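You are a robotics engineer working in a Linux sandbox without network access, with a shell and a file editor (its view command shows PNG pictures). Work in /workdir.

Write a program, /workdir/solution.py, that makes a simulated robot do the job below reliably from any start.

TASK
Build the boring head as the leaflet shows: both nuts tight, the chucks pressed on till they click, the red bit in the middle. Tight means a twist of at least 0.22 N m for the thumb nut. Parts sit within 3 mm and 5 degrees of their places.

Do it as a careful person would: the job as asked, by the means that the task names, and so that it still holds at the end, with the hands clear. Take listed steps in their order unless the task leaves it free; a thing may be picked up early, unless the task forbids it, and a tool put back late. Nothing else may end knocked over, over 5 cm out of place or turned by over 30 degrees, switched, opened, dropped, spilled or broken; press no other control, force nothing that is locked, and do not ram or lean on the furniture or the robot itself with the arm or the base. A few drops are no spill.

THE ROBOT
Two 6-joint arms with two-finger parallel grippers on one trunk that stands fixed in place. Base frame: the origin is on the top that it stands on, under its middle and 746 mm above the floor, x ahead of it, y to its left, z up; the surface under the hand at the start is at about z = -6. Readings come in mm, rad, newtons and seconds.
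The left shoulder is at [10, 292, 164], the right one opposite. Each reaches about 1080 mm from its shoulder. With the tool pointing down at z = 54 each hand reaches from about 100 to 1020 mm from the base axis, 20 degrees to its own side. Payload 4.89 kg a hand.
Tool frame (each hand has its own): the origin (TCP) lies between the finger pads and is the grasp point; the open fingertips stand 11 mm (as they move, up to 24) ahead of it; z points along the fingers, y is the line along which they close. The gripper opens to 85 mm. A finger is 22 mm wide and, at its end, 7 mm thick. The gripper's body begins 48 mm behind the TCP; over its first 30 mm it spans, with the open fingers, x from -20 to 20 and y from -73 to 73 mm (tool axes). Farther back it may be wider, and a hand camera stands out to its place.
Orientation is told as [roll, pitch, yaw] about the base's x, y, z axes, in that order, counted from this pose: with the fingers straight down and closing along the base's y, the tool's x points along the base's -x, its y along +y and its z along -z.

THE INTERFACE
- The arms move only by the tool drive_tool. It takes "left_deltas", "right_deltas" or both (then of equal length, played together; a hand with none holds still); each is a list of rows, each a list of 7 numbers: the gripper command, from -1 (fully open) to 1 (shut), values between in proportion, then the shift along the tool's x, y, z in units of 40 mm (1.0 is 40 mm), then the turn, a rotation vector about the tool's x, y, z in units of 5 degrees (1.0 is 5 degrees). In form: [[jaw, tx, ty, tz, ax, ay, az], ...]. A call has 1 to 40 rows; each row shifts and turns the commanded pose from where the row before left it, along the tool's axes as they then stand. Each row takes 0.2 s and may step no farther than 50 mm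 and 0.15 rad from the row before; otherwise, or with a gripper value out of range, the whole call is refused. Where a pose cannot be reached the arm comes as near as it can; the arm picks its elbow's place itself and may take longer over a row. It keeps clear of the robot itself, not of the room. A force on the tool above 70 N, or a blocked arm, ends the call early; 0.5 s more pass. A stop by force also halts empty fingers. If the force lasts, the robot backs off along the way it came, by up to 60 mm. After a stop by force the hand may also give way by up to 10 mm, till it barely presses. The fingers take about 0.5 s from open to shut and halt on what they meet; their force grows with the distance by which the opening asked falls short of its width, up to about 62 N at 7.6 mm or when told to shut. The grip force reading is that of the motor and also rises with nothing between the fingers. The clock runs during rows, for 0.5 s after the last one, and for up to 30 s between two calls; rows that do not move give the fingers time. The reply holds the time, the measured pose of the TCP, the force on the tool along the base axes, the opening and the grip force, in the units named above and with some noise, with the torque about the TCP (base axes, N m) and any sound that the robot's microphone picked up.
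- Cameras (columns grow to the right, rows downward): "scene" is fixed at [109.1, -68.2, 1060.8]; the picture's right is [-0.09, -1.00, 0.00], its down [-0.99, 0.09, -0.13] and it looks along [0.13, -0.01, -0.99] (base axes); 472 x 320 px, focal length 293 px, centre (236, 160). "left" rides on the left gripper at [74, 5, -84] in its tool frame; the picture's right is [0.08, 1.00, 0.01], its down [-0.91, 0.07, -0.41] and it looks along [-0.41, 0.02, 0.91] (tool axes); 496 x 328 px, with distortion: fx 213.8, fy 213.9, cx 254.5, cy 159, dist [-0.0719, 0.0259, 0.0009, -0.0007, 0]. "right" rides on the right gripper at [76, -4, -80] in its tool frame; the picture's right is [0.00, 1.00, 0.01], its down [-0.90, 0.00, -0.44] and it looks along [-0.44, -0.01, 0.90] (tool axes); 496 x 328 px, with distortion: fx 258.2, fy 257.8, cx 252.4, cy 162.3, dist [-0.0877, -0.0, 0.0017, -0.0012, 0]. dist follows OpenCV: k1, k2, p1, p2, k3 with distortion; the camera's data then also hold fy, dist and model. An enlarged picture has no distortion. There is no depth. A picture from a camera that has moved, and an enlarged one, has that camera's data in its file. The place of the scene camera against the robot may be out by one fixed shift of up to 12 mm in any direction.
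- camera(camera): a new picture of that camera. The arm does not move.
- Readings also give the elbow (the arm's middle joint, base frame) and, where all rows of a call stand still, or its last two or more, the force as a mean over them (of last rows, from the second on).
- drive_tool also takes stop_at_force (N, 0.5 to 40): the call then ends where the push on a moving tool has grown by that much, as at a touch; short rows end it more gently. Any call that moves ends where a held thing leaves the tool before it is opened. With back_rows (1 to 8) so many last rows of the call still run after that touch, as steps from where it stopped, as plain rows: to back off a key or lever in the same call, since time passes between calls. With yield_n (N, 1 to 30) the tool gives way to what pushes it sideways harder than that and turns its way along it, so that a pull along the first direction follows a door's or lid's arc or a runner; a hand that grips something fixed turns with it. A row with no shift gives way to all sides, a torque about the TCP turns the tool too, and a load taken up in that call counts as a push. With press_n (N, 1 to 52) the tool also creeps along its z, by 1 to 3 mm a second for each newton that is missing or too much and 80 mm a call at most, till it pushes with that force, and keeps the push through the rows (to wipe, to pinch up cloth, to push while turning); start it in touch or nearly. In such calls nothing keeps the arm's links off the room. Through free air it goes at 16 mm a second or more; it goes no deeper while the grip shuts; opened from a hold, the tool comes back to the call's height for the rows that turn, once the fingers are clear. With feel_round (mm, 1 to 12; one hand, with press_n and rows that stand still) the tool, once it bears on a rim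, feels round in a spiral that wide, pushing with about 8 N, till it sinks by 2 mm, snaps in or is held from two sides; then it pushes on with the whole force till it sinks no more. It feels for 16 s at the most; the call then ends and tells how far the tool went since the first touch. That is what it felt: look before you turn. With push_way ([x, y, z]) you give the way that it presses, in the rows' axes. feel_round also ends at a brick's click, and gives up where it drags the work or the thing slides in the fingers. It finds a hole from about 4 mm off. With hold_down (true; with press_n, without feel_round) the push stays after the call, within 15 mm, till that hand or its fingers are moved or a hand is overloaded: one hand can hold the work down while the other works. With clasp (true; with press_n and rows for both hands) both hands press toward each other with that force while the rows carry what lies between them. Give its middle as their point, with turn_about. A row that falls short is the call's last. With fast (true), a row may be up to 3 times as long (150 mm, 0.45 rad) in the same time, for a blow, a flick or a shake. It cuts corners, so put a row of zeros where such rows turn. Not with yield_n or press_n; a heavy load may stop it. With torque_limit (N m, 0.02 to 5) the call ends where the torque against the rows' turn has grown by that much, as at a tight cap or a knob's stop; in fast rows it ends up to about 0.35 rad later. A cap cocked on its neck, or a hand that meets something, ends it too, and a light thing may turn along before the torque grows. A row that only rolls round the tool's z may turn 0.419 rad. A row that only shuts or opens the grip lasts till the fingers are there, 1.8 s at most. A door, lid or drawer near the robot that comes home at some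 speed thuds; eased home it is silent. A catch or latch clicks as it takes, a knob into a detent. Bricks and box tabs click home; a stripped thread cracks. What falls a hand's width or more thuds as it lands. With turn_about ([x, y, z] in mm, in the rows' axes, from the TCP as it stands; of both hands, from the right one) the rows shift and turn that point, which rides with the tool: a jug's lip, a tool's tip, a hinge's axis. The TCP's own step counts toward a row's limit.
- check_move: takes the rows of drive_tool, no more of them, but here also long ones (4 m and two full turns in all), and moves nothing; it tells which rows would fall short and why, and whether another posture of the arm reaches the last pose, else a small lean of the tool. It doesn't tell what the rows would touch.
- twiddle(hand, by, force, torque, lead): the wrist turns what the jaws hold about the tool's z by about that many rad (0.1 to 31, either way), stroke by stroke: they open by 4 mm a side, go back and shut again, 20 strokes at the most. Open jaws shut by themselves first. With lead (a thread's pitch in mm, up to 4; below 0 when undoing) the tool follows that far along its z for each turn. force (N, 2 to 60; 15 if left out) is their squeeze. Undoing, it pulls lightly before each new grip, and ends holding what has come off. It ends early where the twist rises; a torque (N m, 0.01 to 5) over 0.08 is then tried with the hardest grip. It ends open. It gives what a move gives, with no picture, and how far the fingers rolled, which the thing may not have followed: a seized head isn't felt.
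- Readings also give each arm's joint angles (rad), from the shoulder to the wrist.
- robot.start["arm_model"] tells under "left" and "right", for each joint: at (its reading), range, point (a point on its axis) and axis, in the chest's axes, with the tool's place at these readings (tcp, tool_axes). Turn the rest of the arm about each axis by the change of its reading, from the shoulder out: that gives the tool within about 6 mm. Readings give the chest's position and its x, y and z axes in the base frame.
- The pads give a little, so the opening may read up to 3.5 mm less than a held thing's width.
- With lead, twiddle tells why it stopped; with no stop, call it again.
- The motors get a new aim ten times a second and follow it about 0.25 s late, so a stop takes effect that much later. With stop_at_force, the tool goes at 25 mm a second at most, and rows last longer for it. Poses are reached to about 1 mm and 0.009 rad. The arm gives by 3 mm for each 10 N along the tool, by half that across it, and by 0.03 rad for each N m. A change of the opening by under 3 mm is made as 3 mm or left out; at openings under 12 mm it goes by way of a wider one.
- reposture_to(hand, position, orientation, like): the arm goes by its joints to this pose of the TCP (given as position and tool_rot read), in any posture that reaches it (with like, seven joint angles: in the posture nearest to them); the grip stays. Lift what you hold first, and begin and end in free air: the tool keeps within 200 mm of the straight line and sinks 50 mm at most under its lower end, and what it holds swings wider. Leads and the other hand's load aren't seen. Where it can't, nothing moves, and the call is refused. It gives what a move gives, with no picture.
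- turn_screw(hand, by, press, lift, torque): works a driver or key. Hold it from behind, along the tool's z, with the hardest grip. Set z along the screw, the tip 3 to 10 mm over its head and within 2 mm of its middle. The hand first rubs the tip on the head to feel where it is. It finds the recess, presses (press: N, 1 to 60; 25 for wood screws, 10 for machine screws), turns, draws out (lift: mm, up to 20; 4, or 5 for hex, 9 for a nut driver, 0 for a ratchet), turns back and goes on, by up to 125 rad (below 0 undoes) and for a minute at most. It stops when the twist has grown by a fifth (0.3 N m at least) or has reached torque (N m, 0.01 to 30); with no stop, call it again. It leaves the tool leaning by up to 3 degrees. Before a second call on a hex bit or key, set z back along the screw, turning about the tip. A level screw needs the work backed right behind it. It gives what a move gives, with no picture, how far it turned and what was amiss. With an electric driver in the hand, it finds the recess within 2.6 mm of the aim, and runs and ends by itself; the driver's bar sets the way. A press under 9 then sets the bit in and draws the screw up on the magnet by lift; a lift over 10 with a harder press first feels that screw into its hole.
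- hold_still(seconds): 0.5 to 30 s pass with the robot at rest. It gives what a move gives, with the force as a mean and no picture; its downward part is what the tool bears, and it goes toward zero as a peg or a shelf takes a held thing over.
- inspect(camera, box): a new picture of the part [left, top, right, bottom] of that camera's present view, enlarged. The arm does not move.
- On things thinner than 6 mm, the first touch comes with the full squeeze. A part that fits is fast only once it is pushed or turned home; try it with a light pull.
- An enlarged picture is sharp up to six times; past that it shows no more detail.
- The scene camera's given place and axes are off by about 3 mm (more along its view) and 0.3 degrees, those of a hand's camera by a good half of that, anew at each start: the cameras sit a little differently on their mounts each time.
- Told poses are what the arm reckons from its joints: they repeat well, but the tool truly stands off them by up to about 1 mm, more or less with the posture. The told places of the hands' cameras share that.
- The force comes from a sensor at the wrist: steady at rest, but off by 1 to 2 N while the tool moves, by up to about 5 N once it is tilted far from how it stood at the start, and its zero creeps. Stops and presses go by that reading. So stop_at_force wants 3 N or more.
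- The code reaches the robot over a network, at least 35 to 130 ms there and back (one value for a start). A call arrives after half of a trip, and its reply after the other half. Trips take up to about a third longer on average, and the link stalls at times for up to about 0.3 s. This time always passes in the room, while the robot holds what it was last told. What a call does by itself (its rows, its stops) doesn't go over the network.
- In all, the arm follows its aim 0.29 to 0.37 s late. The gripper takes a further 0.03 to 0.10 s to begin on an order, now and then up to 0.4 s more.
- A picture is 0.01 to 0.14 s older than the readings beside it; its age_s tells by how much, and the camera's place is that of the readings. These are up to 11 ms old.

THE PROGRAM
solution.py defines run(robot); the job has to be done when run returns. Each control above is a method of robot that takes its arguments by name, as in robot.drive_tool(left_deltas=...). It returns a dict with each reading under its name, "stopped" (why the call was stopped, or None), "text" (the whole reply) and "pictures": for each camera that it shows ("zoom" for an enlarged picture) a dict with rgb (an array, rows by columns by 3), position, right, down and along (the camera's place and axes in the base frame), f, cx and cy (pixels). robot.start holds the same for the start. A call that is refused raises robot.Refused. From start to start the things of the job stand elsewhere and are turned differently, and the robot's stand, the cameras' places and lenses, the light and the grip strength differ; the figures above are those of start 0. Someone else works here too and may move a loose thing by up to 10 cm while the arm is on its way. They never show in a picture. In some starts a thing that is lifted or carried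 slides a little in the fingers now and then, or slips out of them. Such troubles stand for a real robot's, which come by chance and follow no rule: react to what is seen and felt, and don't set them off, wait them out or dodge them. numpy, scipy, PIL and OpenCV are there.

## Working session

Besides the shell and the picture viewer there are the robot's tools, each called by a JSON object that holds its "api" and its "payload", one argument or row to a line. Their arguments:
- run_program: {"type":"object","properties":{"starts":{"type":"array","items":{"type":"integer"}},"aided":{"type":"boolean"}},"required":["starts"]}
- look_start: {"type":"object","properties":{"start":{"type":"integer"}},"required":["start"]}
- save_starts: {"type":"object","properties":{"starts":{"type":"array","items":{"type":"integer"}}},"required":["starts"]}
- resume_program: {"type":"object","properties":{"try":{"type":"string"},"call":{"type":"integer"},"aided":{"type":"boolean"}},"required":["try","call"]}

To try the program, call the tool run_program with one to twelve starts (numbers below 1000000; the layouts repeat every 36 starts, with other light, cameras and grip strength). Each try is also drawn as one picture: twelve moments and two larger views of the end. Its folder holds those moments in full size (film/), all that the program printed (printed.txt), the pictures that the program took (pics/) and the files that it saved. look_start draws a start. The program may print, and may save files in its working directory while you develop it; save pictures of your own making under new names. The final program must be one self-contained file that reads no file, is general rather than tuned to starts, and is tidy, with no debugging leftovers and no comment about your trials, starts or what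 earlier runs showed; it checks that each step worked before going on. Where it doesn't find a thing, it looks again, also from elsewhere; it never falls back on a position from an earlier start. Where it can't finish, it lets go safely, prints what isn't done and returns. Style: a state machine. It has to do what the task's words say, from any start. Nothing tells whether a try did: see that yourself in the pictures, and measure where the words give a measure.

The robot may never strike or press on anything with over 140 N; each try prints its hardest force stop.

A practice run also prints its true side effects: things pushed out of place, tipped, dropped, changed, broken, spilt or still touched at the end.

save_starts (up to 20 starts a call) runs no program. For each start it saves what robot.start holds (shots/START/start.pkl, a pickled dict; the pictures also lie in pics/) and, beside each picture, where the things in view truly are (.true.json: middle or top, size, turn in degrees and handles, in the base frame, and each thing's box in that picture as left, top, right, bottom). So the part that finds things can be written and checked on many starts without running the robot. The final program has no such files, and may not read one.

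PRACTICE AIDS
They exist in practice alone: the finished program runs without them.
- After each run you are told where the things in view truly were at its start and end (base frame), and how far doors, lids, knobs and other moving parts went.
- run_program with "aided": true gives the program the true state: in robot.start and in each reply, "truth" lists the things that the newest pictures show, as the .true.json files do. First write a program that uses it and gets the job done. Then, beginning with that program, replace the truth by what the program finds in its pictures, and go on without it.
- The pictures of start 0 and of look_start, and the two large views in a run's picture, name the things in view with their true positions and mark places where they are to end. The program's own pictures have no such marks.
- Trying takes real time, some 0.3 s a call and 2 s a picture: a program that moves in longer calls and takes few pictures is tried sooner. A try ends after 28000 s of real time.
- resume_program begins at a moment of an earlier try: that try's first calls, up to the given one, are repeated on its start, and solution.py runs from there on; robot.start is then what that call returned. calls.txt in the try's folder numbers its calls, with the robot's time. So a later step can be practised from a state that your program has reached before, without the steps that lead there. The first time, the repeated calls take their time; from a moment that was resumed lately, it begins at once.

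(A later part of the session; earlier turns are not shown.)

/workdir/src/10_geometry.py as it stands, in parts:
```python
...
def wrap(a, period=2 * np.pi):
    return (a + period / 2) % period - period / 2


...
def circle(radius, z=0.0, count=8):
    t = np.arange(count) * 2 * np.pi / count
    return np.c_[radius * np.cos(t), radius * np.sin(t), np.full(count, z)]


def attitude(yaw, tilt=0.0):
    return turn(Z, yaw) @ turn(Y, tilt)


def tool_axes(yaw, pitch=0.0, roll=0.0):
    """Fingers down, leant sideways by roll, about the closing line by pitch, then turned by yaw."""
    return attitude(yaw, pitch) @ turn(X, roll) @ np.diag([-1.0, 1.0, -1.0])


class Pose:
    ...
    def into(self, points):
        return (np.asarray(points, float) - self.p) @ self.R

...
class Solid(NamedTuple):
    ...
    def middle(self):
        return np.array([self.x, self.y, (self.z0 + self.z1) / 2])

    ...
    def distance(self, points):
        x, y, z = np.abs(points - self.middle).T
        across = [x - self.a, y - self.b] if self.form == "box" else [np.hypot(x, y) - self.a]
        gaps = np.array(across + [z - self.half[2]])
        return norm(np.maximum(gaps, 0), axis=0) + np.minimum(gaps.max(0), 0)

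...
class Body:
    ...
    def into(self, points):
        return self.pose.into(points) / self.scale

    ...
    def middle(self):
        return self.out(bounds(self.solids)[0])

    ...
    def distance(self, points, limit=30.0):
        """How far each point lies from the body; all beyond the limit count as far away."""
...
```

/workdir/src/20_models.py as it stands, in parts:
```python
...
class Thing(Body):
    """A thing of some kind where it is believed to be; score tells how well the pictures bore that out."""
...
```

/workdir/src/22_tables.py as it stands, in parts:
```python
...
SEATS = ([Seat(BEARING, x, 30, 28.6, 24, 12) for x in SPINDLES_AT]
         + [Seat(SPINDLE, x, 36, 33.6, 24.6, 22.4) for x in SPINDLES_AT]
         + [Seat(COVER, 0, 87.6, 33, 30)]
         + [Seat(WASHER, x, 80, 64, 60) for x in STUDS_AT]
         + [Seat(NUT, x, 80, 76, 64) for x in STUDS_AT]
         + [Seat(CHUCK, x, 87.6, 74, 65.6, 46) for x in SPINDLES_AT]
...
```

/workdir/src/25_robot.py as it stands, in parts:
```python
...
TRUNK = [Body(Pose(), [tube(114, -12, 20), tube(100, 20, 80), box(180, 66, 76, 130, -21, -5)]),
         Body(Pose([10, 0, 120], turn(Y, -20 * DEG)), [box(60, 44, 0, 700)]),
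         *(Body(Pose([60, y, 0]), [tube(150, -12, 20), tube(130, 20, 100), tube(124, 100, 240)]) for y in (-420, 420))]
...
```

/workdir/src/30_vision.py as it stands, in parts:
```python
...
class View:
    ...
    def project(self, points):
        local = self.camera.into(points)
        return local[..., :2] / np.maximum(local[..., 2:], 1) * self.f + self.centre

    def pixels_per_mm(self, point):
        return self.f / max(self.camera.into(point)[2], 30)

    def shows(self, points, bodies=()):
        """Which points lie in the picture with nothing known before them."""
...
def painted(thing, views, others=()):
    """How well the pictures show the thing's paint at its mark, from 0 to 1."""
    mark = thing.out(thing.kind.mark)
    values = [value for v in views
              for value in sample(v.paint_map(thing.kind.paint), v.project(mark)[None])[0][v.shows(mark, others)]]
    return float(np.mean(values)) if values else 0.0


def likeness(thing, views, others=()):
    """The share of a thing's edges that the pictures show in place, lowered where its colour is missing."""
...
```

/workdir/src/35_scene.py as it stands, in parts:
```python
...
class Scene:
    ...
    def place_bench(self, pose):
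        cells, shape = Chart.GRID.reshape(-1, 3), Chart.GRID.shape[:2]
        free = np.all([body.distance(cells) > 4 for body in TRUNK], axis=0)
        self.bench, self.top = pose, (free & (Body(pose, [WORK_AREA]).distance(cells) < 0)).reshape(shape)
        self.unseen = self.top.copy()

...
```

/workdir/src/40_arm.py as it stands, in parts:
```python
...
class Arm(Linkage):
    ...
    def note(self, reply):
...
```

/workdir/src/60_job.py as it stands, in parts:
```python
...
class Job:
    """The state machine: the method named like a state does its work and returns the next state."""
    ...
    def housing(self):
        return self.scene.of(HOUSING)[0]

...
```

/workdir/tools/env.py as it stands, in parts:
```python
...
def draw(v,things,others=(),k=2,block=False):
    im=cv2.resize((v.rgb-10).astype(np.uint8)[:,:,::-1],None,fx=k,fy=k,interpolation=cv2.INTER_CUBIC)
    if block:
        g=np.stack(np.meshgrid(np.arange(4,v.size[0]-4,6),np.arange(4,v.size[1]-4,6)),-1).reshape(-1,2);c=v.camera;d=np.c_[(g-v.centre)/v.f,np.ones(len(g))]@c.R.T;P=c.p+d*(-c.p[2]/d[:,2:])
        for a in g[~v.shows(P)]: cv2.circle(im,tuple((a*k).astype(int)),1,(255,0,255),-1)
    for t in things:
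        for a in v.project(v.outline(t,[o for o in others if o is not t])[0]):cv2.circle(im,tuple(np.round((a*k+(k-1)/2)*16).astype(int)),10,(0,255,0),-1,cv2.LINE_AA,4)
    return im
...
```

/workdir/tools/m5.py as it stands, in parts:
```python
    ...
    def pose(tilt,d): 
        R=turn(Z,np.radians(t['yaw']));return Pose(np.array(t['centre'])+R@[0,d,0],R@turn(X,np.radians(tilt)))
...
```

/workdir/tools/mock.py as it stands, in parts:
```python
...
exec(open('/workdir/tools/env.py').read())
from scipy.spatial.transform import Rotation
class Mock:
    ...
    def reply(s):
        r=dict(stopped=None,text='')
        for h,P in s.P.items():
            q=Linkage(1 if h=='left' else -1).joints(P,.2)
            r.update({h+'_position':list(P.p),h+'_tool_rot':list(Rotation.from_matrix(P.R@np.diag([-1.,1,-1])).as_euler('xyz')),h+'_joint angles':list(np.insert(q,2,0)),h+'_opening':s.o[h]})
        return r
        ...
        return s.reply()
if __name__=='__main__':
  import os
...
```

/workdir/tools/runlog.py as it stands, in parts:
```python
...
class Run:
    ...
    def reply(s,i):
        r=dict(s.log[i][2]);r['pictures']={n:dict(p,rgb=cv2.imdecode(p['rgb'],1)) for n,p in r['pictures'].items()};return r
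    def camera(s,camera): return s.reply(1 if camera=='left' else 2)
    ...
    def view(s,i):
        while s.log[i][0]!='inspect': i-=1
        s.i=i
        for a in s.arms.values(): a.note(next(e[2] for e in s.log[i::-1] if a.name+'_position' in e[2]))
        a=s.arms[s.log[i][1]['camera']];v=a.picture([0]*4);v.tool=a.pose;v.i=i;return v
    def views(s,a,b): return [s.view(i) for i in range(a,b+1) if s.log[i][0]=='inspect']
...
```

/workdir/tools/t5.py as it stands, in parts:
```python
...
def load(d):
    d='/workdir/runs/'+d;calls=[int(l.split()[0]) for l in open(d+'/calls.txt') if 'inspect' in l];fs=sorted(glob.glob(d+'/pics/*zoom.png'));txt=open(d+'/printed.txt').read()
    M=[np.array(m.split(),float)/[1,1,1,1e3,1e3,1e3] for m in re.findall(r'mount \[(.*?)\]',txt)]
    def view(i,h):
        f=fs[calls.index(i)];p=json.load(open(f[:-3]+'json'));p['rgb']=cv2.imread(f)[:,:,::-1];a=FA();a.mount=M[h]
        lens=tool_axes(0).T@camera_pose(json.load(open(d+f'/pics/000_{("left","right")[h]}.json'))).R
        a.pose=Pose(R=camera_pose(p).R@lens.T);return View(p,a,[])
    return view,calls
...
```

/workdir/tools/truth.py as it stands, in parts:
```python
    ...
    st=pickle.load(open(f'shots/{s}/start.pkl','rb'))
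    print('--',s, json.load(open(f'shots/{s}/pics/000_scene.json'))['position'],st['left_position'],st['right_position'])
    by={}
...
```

```bash
cd /workdir && cat > tools/replay.py <<'E'
exec(open('/workdir/tools/runlog.py').read())
_m=open('/workdir/tools/mock.py').read();exec(_m[_m.index('from scipy'):_m.index("if __name__")])
KK={k.name:k for k in list(globals().values()) if isinstance(k,Kind)}
def job_at(r,call,state=None):
    """the Job as it stood at the last state entered at or before that call, on a mock robot"""
    S=pickle.load(open(r.d+'/scenes.pkl','rb'));c,n,todo,th=[e for e in S if e[0]<=call and state in(None,e[1])][-1]
    st=dict(r.start,pictures={'left':r.reply(1)['pictures']['left'],'right':r.reply(2)['pictures']['right']})
    rb=Mock(st);j=Job(rb);sc=j.scene;sc.table,sc.scale=r.table,r.scale;j.todo=SEATS[len(SEATS)-todo:]
    for k,p,R,s,q,seated,me in th:
        t=Thing(KK[k],Pose(p,R),s);t.score=q;sc.things.append(t)
        if seated: sc.seated.append(t)
        if me: j.part=t
    sc.seated.sort(key=lambda t:([s.kind for s in SEATS].index(t.kind),j.housing.into(t.middle)[0]))
    sc.place_bench(Pose(j.housing.pose.p,attitude(wrap(j.housing.pose.yaw-np.pi/2,np.pi))))
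    e=next(e[2] for e in r.log[c::-1] if 'left_position' in e[2])
    for a in j.arms:
        rb.P[a.name]=Pose(e[a.name+'_position'],tool_axes(*e[a.name+'_tool_rot'][::-1]));a.calibrated=True
    for a in j.arms:a.note(rb.reply())
    return j
def top(j,c,half=130,extra=(),k=2.5):
    g=np.arange(-half,half,1/k);P=np.stack(np.meshgrid(c[0]-g,c[1]-g,indexing='ij'),-1).reshape(-1,2);H=np.zeros(len(P))
    for z in (2,5,9,15,22,28,45,70,100,160):
        for b in j.scene.things+j.scene.fixtures+TRUNK:
            H[b.distance(np.c_[P,np.full(len(P),j.scene.table+z)],1)<0]=z
    im=cv2.applyColorMap((np.sqrt(H/160)*255).astype(np.uint8).reshape(len(g),-1),cv2.COLORMAP_VIRIDIS)
    for pts,col in extra:
        for p in pts: cv2.circle(im,(int((c[1]-p[1]+half)*k),int((c[0]-p[0]+half)*k)),1,col,-1)
    return im
E
cat > /tmp/a.py <<'E'
exec(open('/workdir/tools/replay.py').read())
ims=[]
for n in ('019_start10','019_start5','019_start2','019_start9'):
    r=Run(n);j=job_at(r,9999 if n!='019_start9' else 563,'EXAMINE');print(n,j.part.kind.name,j.part.middle,[(t.kind.name,round(t.score,2)) for t in j.scene.large])
    ims.append(top(j,j.part.middle,100,k=2.4))
cv2.imwrite('out/a.png',np.hstack(ims))
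E
python3 /tmp/a.py; for s in 2 9; do grep -m3 found runs/019_start$s/printed.txt | sed 's/  */ /g' | cut -c1-1100; done; grep -c found runs/019_start9/printed.txt
```

```text
019_start10 chuck [75.91 36.6   5.15] [('housing', 1.0), ('leaflet', np.float64(0.77)), ('stand', np.float64(0.87)), ('rack', np.float64(0.63)), ('cover', 1.0)]
019_start5 chuck [ 285.41 -340.47   10.16] [('housing', 1.0), ('leaflet', np.float64(0.63)), ('stand', np.float64(0.7)), ('rack', np.float64(0.61)), ('cover', 1.0)]
019_start2 chuck [  67.47 -490.06    2.03] [('housing', 1.0), ('leaflet', np.float64(0.66)), ('stand', np.float64(0.79)), ('rack', np.float64(0.64)), ('cover', 1.0)]
019_start9 nut [437.15 110.22   8.14] [('housing', 1.0), ('leaflet', np.float64(0.72)), ('stand', np.float64(0.78)), ('rack', np.float64(0.61)), ('cover', 1.0)]
 found housing 1.00 [312.4 16.5 30.3] t0 y81; leaflet 0.66 [656.5 -65.1 114.1] t60 y168; stand 0.79 [404.5 274.2 2.2] t0 y-99; rack 0.64 [ 318.3 -259. 6.5] t0 y81; cover 0.80 [522.2 151.1 7.3] t0 y59; black bit 0.65 [ 310.9 -305.1 31.6] t0 y-0; black bit 0.65 [ 316.9 -267.9 31.6] t0 y-0; red bit 0.62 [ 305. -342.2 31.7] t0 y-0; spindle 0.71 [109.5 129.4 22.4] t0 y6; spindle 0.62 [489.9 393.6 23.6] t0 y4; spindle 0.61 [123.9 199.1 22.4] t0 y-8; bearing 0.78 [224.7 48.1 -0.8] t0 y-0; bearing 0.74 [415. -88.9 -0.7] t0 y-0; bearing 0.72 [416.7 411. -1.4] t0 y0; nut 0.84 [244.6 270.8 0.2] t0 y0; nut 0.79 [398.3 -25.2 0.6] t0 y0; chuck 0.64 [228.9 194.3 1.8] t93 y-13; chuck 0.64 [397.8 44.2 2.2] t93 y174; chuck 0.63 [ 67.5 -490.1 2. ] t93 y-84; washer 0.72 [ 331. -179.7 21.6] t0 y0; washer 0.71 [ 324.1 -220.9 22.2] t0 y-0 LACKS []
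 found housing 1.00 [303.4 5.5 31.6] t0 y98; leaflet 0.72 [614.9 77.2 118.1] t60 y-170; stand 0.78 [316. 279.7 3.6] t0 y98; rack 0.61 [ 389.6 -255.3 7.2] t0 y98; cover 0.74 [394.6 256.2 8.5] t0 y86; black bit 0.59 [ 400.8 -338. 31.6] t0 y0; black bit 0.58 [ 395.8 -301.4 31.6] t0 y-0; red bit 0.53 [ 391. -264.9 31.6] t0 y0; spindle 0.62 [193.6 229.6 23.1] t0 y18; spindle 0.59 [134.3 166.7 23.5] t0 y7; spindle 0.57 [ 97.2 291.7 23.7] t0 y3; bearing 0.72 [265.1 450.4 -0.2] t0 y0; bearing 0.72 [ 260.8 -292.6 -0.3] t0 y-0; bearing 0.66 [ 278.9 -198.5 0.3] t0 y0; nut 0.68 [439. 110.8 7.8] t90 y172; nut 0.67 [126.4 -84.7 1.3] t0 y-0; chuck 0.63 [ 267.4 -378.9 3.9] t93 y53; chuck 0.60 [ 494.3 -188.2 3.4] t93 y-90; washer 0.78 [ 378.7 -177.1 21.8] t0 y0; washer 0.72 [ 384.6 -218.4 21.7] t0 y-0 LACKS ['chuck']
 found housing 1.00 [303.4 5.5 31.6] t0 y98; leaflet 0.72 [614.9 77.2 118.1] t60 y-170; stand 0.78 [316. 279.7 3.6] t0 y98; rack 0.61 [ 389.6 -255.3 7.2] t0 y98; cover 0.74 [394.6 256.2 8.5] t0 y86; black bit 0.64 [ 401.3 -336.6 31.2] t0 y-0 LACKS ['chuck']
 found housing 1.00 [303.4 5.5 31.6] t0 y98; leaflet 0.72 [614.9 77.2 118.1] t60 y-170; stand 0.78 [316. 279.7 3.6] t0 y98; rack 0.61 [ 389.6 -255.3 7.2] t0 y98; cover 0.74 [394.6 256.2 8.5] t0 y86; chuck 0.65 [ 494. -187.4 3.5] t93 y-89; chuck 0.61 [326. 109. 9.7] t93 y99 LACKS []
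18
```

View /workdir/out/a.png

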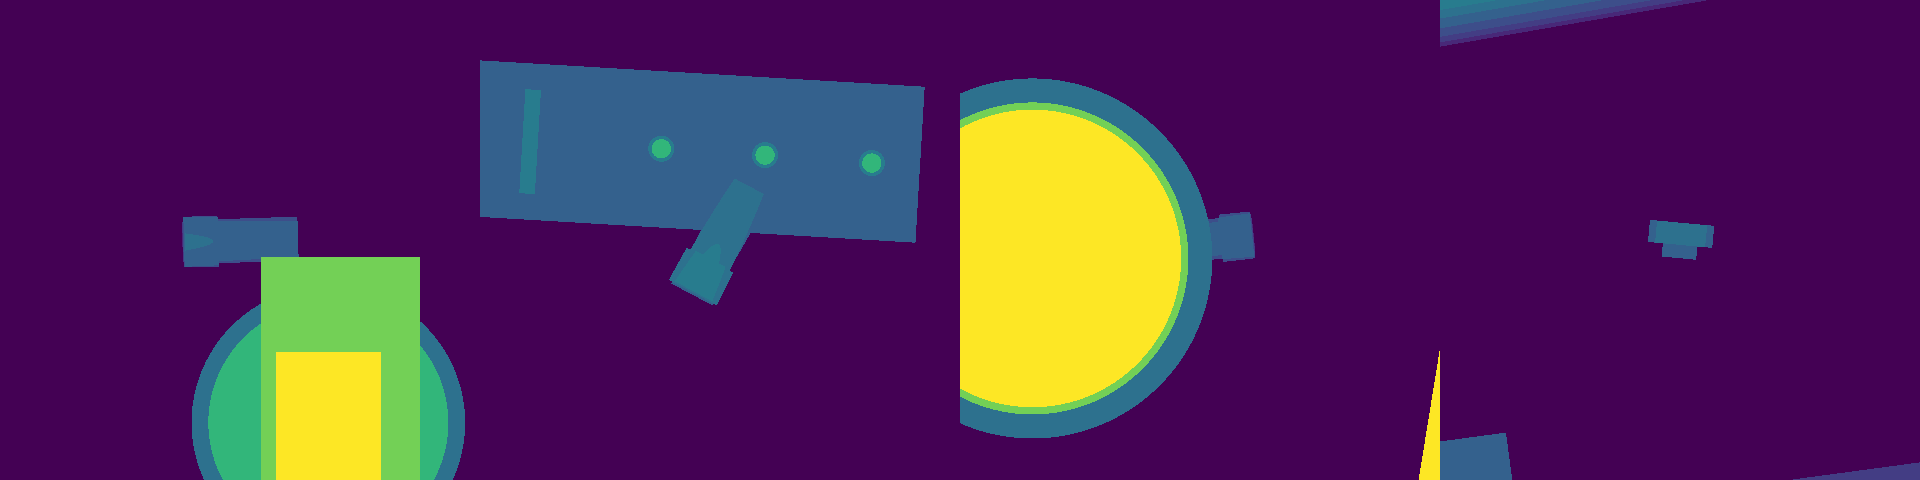

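```bash
cd /workdir && cat > /tmp/b.py <<'E'
exec(open('/workdir/tools/replay.py').read())
def crop(v,t,T,rad=45,size=300):
    im=cv2.copyMakeBorder(draw(v,T,k=4),900,900,900,900,0);c=(v.project(t.middle)*4).astype(int)+900;h=int(rad*v.pixels_per_mm(t.middle)*4)
    return cv2.resize(im[c[1]-h:c[1]+h,c[0]-h:c[0]+h],(size,size),interpolation=cv2.INTER_AREA)
rows=[]
for n,c,a,b in (('019_start2',9999,3,60),('019_start9',563,3,60),('019_start8',223,217,236)):
    r=Run(n);j=job_at(r,c,'EXAMINE');t=j.part;vs=[v for v in r.views(a,b) if v.shows(t.middle[None]+circle(15)).any()][:3 if a==3 else 6]
    print([(v.i,round(likeness(t,[v]),2),round(painted(t,[v]),2)) for v in vs])
    ims=[crop(v,t,T,45 if a==3 else 25) for v in vs for T in (([],[t]) if a==3 else ([t],))];rows.append(np.hstack(ims+[ims[0]*0]*(6-len(ims))))
cv2.imwrite('out/b.png',np.vstack(rows))
E
python3 /tmp/b.py; sed -n '2,4p' /tmp/b.py >> tools/replay.py
```

```text
[(9, np.float64(0.46), 1.0), (11, np.float64(0.37), 1.0)]
[(23, np.float64(0.23), 0.58), (24, np.float64(0.3), 0.68), (30, np.float64(0.23), 0.12)]
[(217, np.float64(0.64), 0.58), (220, np.float64(0.31), 0.0), (223, np.float64(0.24), 0.0), (231, np.float64(0.14), 0.0), (234, np.float64(0.18), 0.0)]
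```

```bash
cd /workdir && ls && wc -l src/*.py && cat src/00_head.py src/10_geometry.py src/20_models.py src/22_tables.py
```

```text
exp
out
pics
runs
shots
solution.py
src
start0
tools
   17 src/00_head.py
  245 src/10_geometry.py
   75 src/20_models.py
   60 src/22_tables.py
   78 src/25_robot.py
  233 src/30_vision.py
  168 src/35_scene.py
  135 src/40_arm.py
  208 src/50_planning.py
  424 src/60_job.py
   70 src/90_dev.py
 1713 total
"""Builds the three-spindle boring head.

The hand cameras find each part by fitting its model to the edges in their pictures.
A state machine then fetches the parts in the leaflet's order, seats each by touch and
checks it before it goes on. Lengths are in mm, angles in rad and forces in N.
"""

from enum import Enum, auto
from functools import lru_cache
from itertools import islice, product, takewhile
from typing import NamedTuple

import cv2
import numpy as np
from numpy.linalg import norm


# ---------------------------------------------------------------- geometry

X, Y, Z = np.eye(3)
DEG = np.pi / 180
TEETH = 16
TOOTH = 2 * np.pi / TEETH


def unit(v):
    v = np.asarray(v, float)
    return v / np.maximum(norm(v, axis=-1, keepdims=True), 1e-9)


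def turn(axis, angle=1.0):
    return cv2.Rodrigues(np.asarray(axis, float) * angle)[0]


def rotvec(R):
    return cv2.Rodrigues(R)[0].ravel()


def cross(a, b):
    return np.array([a[1] * b[2] - a[2] * b[1], a[2] * b[0] - a[0] * b[2], a[0] * b[1] - a[1] * b[0]])


def angle_between(a, b):
    return float(np.arctan2(norm(cross(a, b)), a @ b))


def swing(a, b):
    """The least rotation that takes direction a to direction b."""
    return turn(unit(cross(a, b)), angle_between(a, b))


def wrap(a, period=2 * np.pi):
    return (a + period / 2) % period - period / 2


def heading(v):
    return float(np.arctan2(v[1], v[0]))


def ramp(value, low, high):
    return np.clip((value - low) / (high - low), 0, 1)


def circle(radius, z=0.0, count=8):
    t = np.arange(count) * 2 * np.pi / count
    return np.c_[radius * np.cos(t), radius * np.sin(t), np.full(count, z)]


def attitude(yaw, tilt=0.0):
    return turn(Z, yaw) @ turn(Y, tilt)


def tool_axes(yaw, pitch=0.0, roll=0.0):
    """Fingers down, leant sideways by roll, about the closing line by pitch, then turned by yaw."""
    return attitude(yaw, pitch) @ turn(X, roll) @ np.diag([-1.0, 1.0, -1.0])


class Pose:
    def __init__(self, p=(0, 0, 0), R=np.eye(3)):
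        self.p, self.R = np.array(p, float), np.array(R, float)

    def __mul__(self, other):
        return Pose(self.p + self.R @ other.p, self.R @ other.R)

    def inv(self):
        return Pose(-self.R.T @ self.p, self.R.T)

    def out(self, points):
        return np.asarray(points, float) @ self.R.T + self.p

    def into(self, points):
        return (np.asarray(points, float) - self.p) @ self.R

    def shifted(self, d):
        return Pose(self.p + d, self.R)

    def steps_to(self, goal, shift, twist):
        """Poses along the straight way to the goal, no farther apart than shift and twist."""
        d, r = goal.p - self.p, rotvec(goal.R @ self.R.T)
        count = int(max(norm(d) / shift, norm(r) / twist)) + 1
        return [Pose(self.p + d * k / count, turn(r, k / count) @ self.R) for k in range(1, count + 1)]

    @property
    def z(self):
        return self.R[:, 2]

    @property
    def tilt(self):
        return angle_between(self.z, Z)

    @property
    def yaw(self):
        return heading(self.R[:, 0])


def dotted(lines):
    """Rows of point and tangent along straight lines."""
    rows = [np.zeros((0, 6))]
    for start, end in np.array(lines, float):
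        length = norm(end - start)
        count = int(min(length / 1.5, 16 + length / 15))
        if count:
            points = start + np.outer((np.arange(count) + 0.5) / count, end - start)
            rows.append(np.hstack([points, np.broadcast_to((end - start) / length, points.shape)]))
    return np.vstack(rows)


class Solid(NamedTuple):
    """An upright box (half sizes a, b), tube or gear (radius a); without height, a line on a face."""
    form: str
    a: float
    b: float
    z0: float
    z1: float
    x: float = 0.0
    y: float = 0.0

    @property
    def middle(self):
        return np.array([self.x, self.y, (self.z0 + self.z1) / 2])

    @property
    def half(self):
        return np.array([self.a, self.b, (self.z1 - self.z0) / 2])

    def distance(self, points):
        x, y, z = np.abs(points - self.middle).T
        across = [x - self.a, y - self.b] if self.form == "box" else [np.hypot(x, y) - self.a]
        gaps = np.array(across + [z - self.half[2]])
        return norm(np.maximum(gaps, 0), axis=0) + np.minimum(gaps.max(0), 0)

    def hides(self, points, eye, grow):
        o, d = points - self.middle, eye - points + 1e-9
        half = self.half * ([0.85, 0.85, 1] if self.form == "gear" else 1) + grow
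        near, far = (-o - half * np.sign(d)) / d, (-o + half * np.sign(d)) / d
        if self.form != "box":
            a, b = (d[:, :2] ** 2).sum(1), (o[:, :2] * d[:, :2]).sum(1)
            root = np.sqrt(np.maximum(b * b - a * ((o[:, :2] ** 2).sum(1) - half[0] ** 2), 0))
            near[:, :2], far[:, :2] = ((-b - root) / a)[:, None], ((-b + root) / a)[:, None]
        return np.maximum(near.max(1), 0) < np.minimum(far.min(1), 1)

    @lru_cache(None)
    def creases(self):
        """Rows of point and tangent along the sharp edges."""
        centre, levels = np.array([self.x, self.y, 0.0]), {self.z0, self.z1}
        if self.form == "tube":
            radial = circle(1, count=int(np.clip(4 * self.a, 12, 48)))
            return np.vstack([np.c_[centre + self.a * radial + Z * z, np.cross(Z, radial)] for z in levels])
        if self.form == "gear":
            teeth = [turn(Z, (k + 0.5) * TOOTH) for k in range(TEETH)]
            tooth = [([0.775 * self.a, side * 0.086 * self.a, z], [self.a, side * 0.035 * self.a, z])
                     for side in (-1, 1) for z in levels] + [([self.a, 0, self.z0 + 1.5], [self.a, 0, self.z1 - 1.5])]
            return dotted(np.concatenate([np.array(tooth) @ R.T for R in teeth]))
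        corners = centre + self.half * [[-1, -1, 0], [1, -1, 0], [1, 1, 0], [-1, 1, 0]]
        return dotted([(corners[k] + Z * z, corners[k - 1] + Z * z) for k in range(4) for z in levels]
                      + [(c + Z * self.z0, c + Z * self.z1) for c in corners])

    def outline(self, eye):
        """The sharp edges and, of a tube, the two sides as the eye sees them."""
        rows, centre = self.creases(), np.array([self.x, self.y, 0.0])
        away = norm((eye - centre)[:2])
        if self.form == "gear":
            return rows[np.abs(rows[:, 2] - (self.z0 if eye[2] > self.middle[2] else self.z1)) > 0.1]
        if self.form == "tube" and self.z1 > self.z0 and away > 1.2 * self.a:
            sides = [centre + turn(Z, heading(eye - centre) + s * np.arccos(self.a / away))[:, 0] * self.a for s in (-1, 1)]
            return np.vstack([rows, dotted([(c + Z * self.z0, c + Z * self.z1) for c in sides])])
        return rows

    def surface(self, step):
        """Points all over the faces."""
        ticks = [np.linspace(-1, 1, int(2 * h / step) + 2) for h in self.half]
        points = np.stack(np.meshgrid(*ticks), -1).reshape(-1, 3)
        points = points[np.abs(points).max(1) == 1]
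        if self.form != "box":
            points[:, :2] = unit(points[:, :2]) * np.abs(points[:, :2]).max(1, keepdims=True)
        return self.middle + points * self.half


def box(length, width, z0, z1=None, x=0.0, y=0.0):
    return Solid("box", length / 2, width / 2, z0, z0 if z1 is None else z1, x, y)


def tube(diameter, z0, z1=None, x=0.0, y=0.0):
    return Solid("tube", diameter / 2, diameter / 2, z0, z0 if z1 is None else z1, x, y)


@lru_cache(1024)
def bounds(solids):
    """The middle and the half sizes of a box around the solids."""
    low = np.min([s.middle - s.half for s in solids], axis=0)
    high = np.max([s.middle + s.half for s in solids], axis=0)
    return (low + high) / 2, (high - low) / 2


class Body:
    """Solids at a pose."""

    def __init__(self, pose, solids, scale=1.0):
        self.pose, self.solids, self.scale = pose, tuple(solids), scale
        self.filled = [s for s in solids if s.z1 > s.z0]

    def out(self, points):
        return self.pose.out(np.asarray(points) * self.scale)

    def into(self, points):
        return self.pose.into(points) / self.scale

    @property
    def middle(self):
        return self.out(bounds(self.solids)[0])

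    @property
    def radius(self):
        return norm(bounds(self.solids)[1]) * self.scale

    @property
    def height(self):
        return max(s.z1 for s in self.solids) * self.scale

    def surface(self, step):
        return self.out(np.vstack([s.surface(step) for s in self.filled]))

    def distance(self, points, limit=30.0):
        """How far each point lies from the body; all beyond the limit count as far away."""
        local, (middle, half) = self.into(points), bounds(self.solids)
        near = (np.abs(local - middle) - half).max(1) * self.scale < limit
        result = np.full(len(local), 999.0)
        if near.any():
            result[near] = np.min([s.distance(local[near]) for s in self.filled], axis=0) * self.scale
        return result

    def hides(self, points, eye, grow=-0.25):
        """Which of the points the body hides from the eye."""
        rays, toward = points - eye, self.middle - eye
        share = np.clip(rays @ toward / (rays ** 2).sum(1), 0, 1)
        hidden = norm(toward - rays * share[:, None], axis=1) < self.radius + 2 * abs(grow)
        if hidden.any():
            local, local_eye = self.into(points[hidden]), self.into(eye)
            hidden[hidden] = np.any([s.hides(local, local_eye, grow) for s in self.filled], axis=0)
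        return hidden


# ---------------------------------------------------------------- the things of the job

SPINDLES_AT, STUDS_AT = (-40, 0, 40), (-88, 88)
BITS_AT, RIBS_AT = (-90, -50, -10), (40, 85)


class Kind:
    """A sort of thing at its nominal size, with its foot at the origin and its axis along z.

    paint is the colour that it shows at the mark's points and as far as spread around them.
    rests are the tilts at which it can lie, the handiest first.
    period is the turn about its axis after which it looks the same, 0 for a round thing.
    """

    def __init__(self, name, solids, paint, mark, spread, rests=(0,), period=0.0):
        self.name, self.solids, self.paint, self.spread, self.period = name, tuple(solids), paint, spread, period
        self.mark, self.rests = np.array(mark, float), np.array(rests) * DEG
        self.large = solids[0].form == "box"


def bit_kind(name, paint):
    solids = [tube(10, 0, 24), tube(10, 24, 30), tube(7.4, 30, 62), tube(7.8, 62, 66), tube(2, 66, 70)]
    return Kind(name, solids, paint, [Z * z for z in range(28, 56, 4)], 6, (0, 91))


def wood_kind(name, details):
    mark = list(product(range(-96, 97, 16), (-15, 15), [20]))
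    return Kind(name, [box(220, 60, 0, 20)] + details, "wood", mark, 16, period=2 * np.pi)


HOUSING = Kind("housing",
               [box(260, 90, 0, 6), box(200, 56, 6, 30)] + [tube(26.8, 30, x=x) for x in SPINDLES_AT]
               + [tube(8, 30, 79, x) for x in STUDS_AT] + [tube(6, 80, x=x) for x in STUDS_AT],
               "dark", [(x, y, 6) for x in range(-120, 121, 12) for y in range(-36, 37, 12) if abs(x) > 100 or abs(y) > 28],
               9, period=np.pi)
COVER = Kind("cover",
             [box(200, 56, 0, 30)] + [tube(d, 30, x=x) for x in SPINDLES_AT for d in (10.9, 16.6)]
             + [tube(8.7, 30, x=x) for x in STUDS_AT],
             "yellow", np.vstack([circle(6.9, 30) + X * x for x in SPINDLES_AT]), 4, period=np.pi)
RACK = wood_kind("rack", [box(6, 40, 20, 27, x) for x in RIBS_AT] + [tube(10.6, 20, x=x) for x in BITS_AT])
STAND = wood_kind("stand", [tube(10.6, 20, x=x) for x in (-75, 0, 75)])
LEAFLET = Kind("leaflet",
               [box(300, 420, -1, 0, -150), box(63.4, 183, 0, None, -45.5, 99.5), box(39.5, 141, 0, None, -45.5, 99.5)]
               + [tube(14.5, 0, None, -45.5, 99.5 + 0.705 * y) for y in SPINDLES_AT],
               "dark", list(product((-20, -45, -71), range(20, 181, 20), [0])), 16, (60,), 2 * np.pi)
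BEARING = Kind("bearing", [tube(26, 0, 12)] + [tube(d, z) for d in (10.4, 13.8, 22.4) for z in (0, 12)],
               "red", circle(9, 12), 4, (0, 90))
SPINDLE = Kind("spindle",
               [tube(10, 2.5, 12.4), Solid("gear", 22.1, 22.1, 12.4, 22.4), tube(10, 22.4, 60), tube(7.4, 0), tube(7.4, 63)],
               "yellow", circle(16, 18), 5, (0, 37, 113), TOOTH)
WASHER = Kind("washer", [tube(21.5, 0.2, 3.8), tube(8.9, 0), tube(8.9, 4)], "edgy", circle(11, 4), 7, (0, 20, 37))
NUT = Kind("nut", [tube(16, 0, 6), tube(29.3, 6, 16), tube(8.7, 0), tube(8.7, 16)],
           "dark", circle(9, 12), 6, (0, 90, 180))
CHUCK = Kind("chuck", [tube(21, 0, 14), tube(18, 14, 46), tube(10.4, 0), tube(10.4, 46)],
             "dark", circle(5, 7), 4, (0, 93, 180))
BITS = RED_BIT, BLACK_BIT = bit_kind("red bit", "red"), bit_kind("black bit", "dark")


class Thing(Body):
    """A thing of some kind where it is believed to be; score tells how well the pictures bore that out."""

    def __init__(self, kind, pose, scale):
        super().__init__(pose, kind.solids, scale)
        self.kind, self.score = kind, 0.0

    def at(self, pose):
        return Thing(self.kind, pose, self.scale)

    def resting(self, point):
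        """Turned as it is, with its mark over the point and its lowest edge at the point's height."""
        shift = point - self.out(self.kind.mark.mean(0))
        shift[2] = point[2] - min(self.out(s.creases()[:, :3])[:, 2].min() for s in self.solids)
        return self.at(self.pose.shifted(shift))


class Grip(NamedTuple):
    """A way to hold a part, in its nominal measures.

    The fingers point at its axis at a height, leant from it by so many degrees, and end beyond it.
    They may stand aside along the tool's x, be rolled about its z, and feel on for what lies under the part.
    """
    width: float
    height: float
    lean: float = 0
    beyond: float = 0
    cost: float = 0
    aside: float = 0
    roll: float = 0
    feel: float = 0


BIT_GRIPS = [Grip(7.6, 38), Grip(7.6, 42, 20, 4, 4), Grip(7.6, 44, 45, -6.3, 8, feel=2), Grip(10, 26, 90, 3.4, 10, feel=2)]
GRIPS = {
    BEARING: [Grip(26, 5), Grip(26, 7.6, cost=3), Grip(26, 4.5, 15, cost=5), Grip(26, 7, 30, cost=7),
              Grip(26, 9.2, 45, cost=9)],
    SPINDLE: [Grip(10, 30), Grip(10, 44, cost=2), Grip(10, 38, 15, 4, 3), Grip(10, 42, 30, 6, 5),
              Grip(10, 45, 45, 6, 7), Grip(10, 44, 75, 2, 9)],
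    COVER: [Grip(56, 8), Grip(56, 8, cost=3, aside=20), Grip(56, 22, cost=4), Grip(56, 12, 20, cost=5)],
    WASHER: [Grip(22, 1.1, feel=2), Grip(22, 1.1, cost=3, aside=6, feel=2), Grip(22, 3.6, 15, cost=6, feel=2)],
    NUT: [Grip(29.3, 6), Grip(29.3, 9.5, cost=3), Grip(29.3, 7, 15, cost=4), Grip(29.3, 8, 30, cost=6),
          Grip(29.3, 10, 45, cost=8), Grip(29.3, 12, 135, cost=8)],
    CHUCK: [Grip(18, 20), Grip(18, 24, 20, 2, 3), Grip(18, 24, 46, -0.5, 4), Grip(18, 30, 90, 7, 8),
            Grip(18, 28, 65, 3, 9), Grip(18, 30, 90, 2.2, 10), Grip(18, 34, 115, 3, 10), Grip(18, 32, 135, -1, 11),
            Grip(46, 23, 90, 7, 11, roll=90), Grip(46, 23, 90, 7, 12, aside=6, roll=90),
            Grip(46, 23, 90, 1.5, 13, roll=90)],
    RED_BIT: BIT_GRIPS,
    BLACK_BIT: BIT_GRIPS,
}


class Seat(NamedTuple):
    """A part's place: x along the housing, and the nominal heights of its foot over the housing's foot.

    At entry it meets what it goes on, below caught it can only be on it, and at home it is seated.
    A push fit has a face, that far over its foot, on which it is pressed home.
    """
    kind: Kind
    x: float
    entry: float
    caught: float
    home: float
    face: float = 0


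SEATS = ([Seat(BEARING, x, 30, 28.6, 24, 12) for x in SPINDLES_AT]
         + [Seat(SPINDLE, x, 36, 33.6, 24.6, 22.4) for x in SPINDLES_AT]
         + [Seat(COVER, 0, 87.6, 33, 30)]
         + [Seat(WASHER, x, 80, 64, 60) for x in STUDS_AT]
         + [Seat(NUT, x, 80, 76, 64) for x in STUDS_AT]
         + [Seat(CHUCK, x, 87.6, 74, 65.6, 46) for x in SPINDLES_AT]
         + [Seat(RED_BIT if x == 0 else BLACK_BIT, x, 111.6, 98, 91.6) for x in SPINDLES_AT])
BLOCK_TOP, RACK_HOLE_FLOOR = 30.0, 4.5
THREAD_PITCH, NUT_TORQUE, FIRM_PUSH = 1.25, 0.32, 52
```

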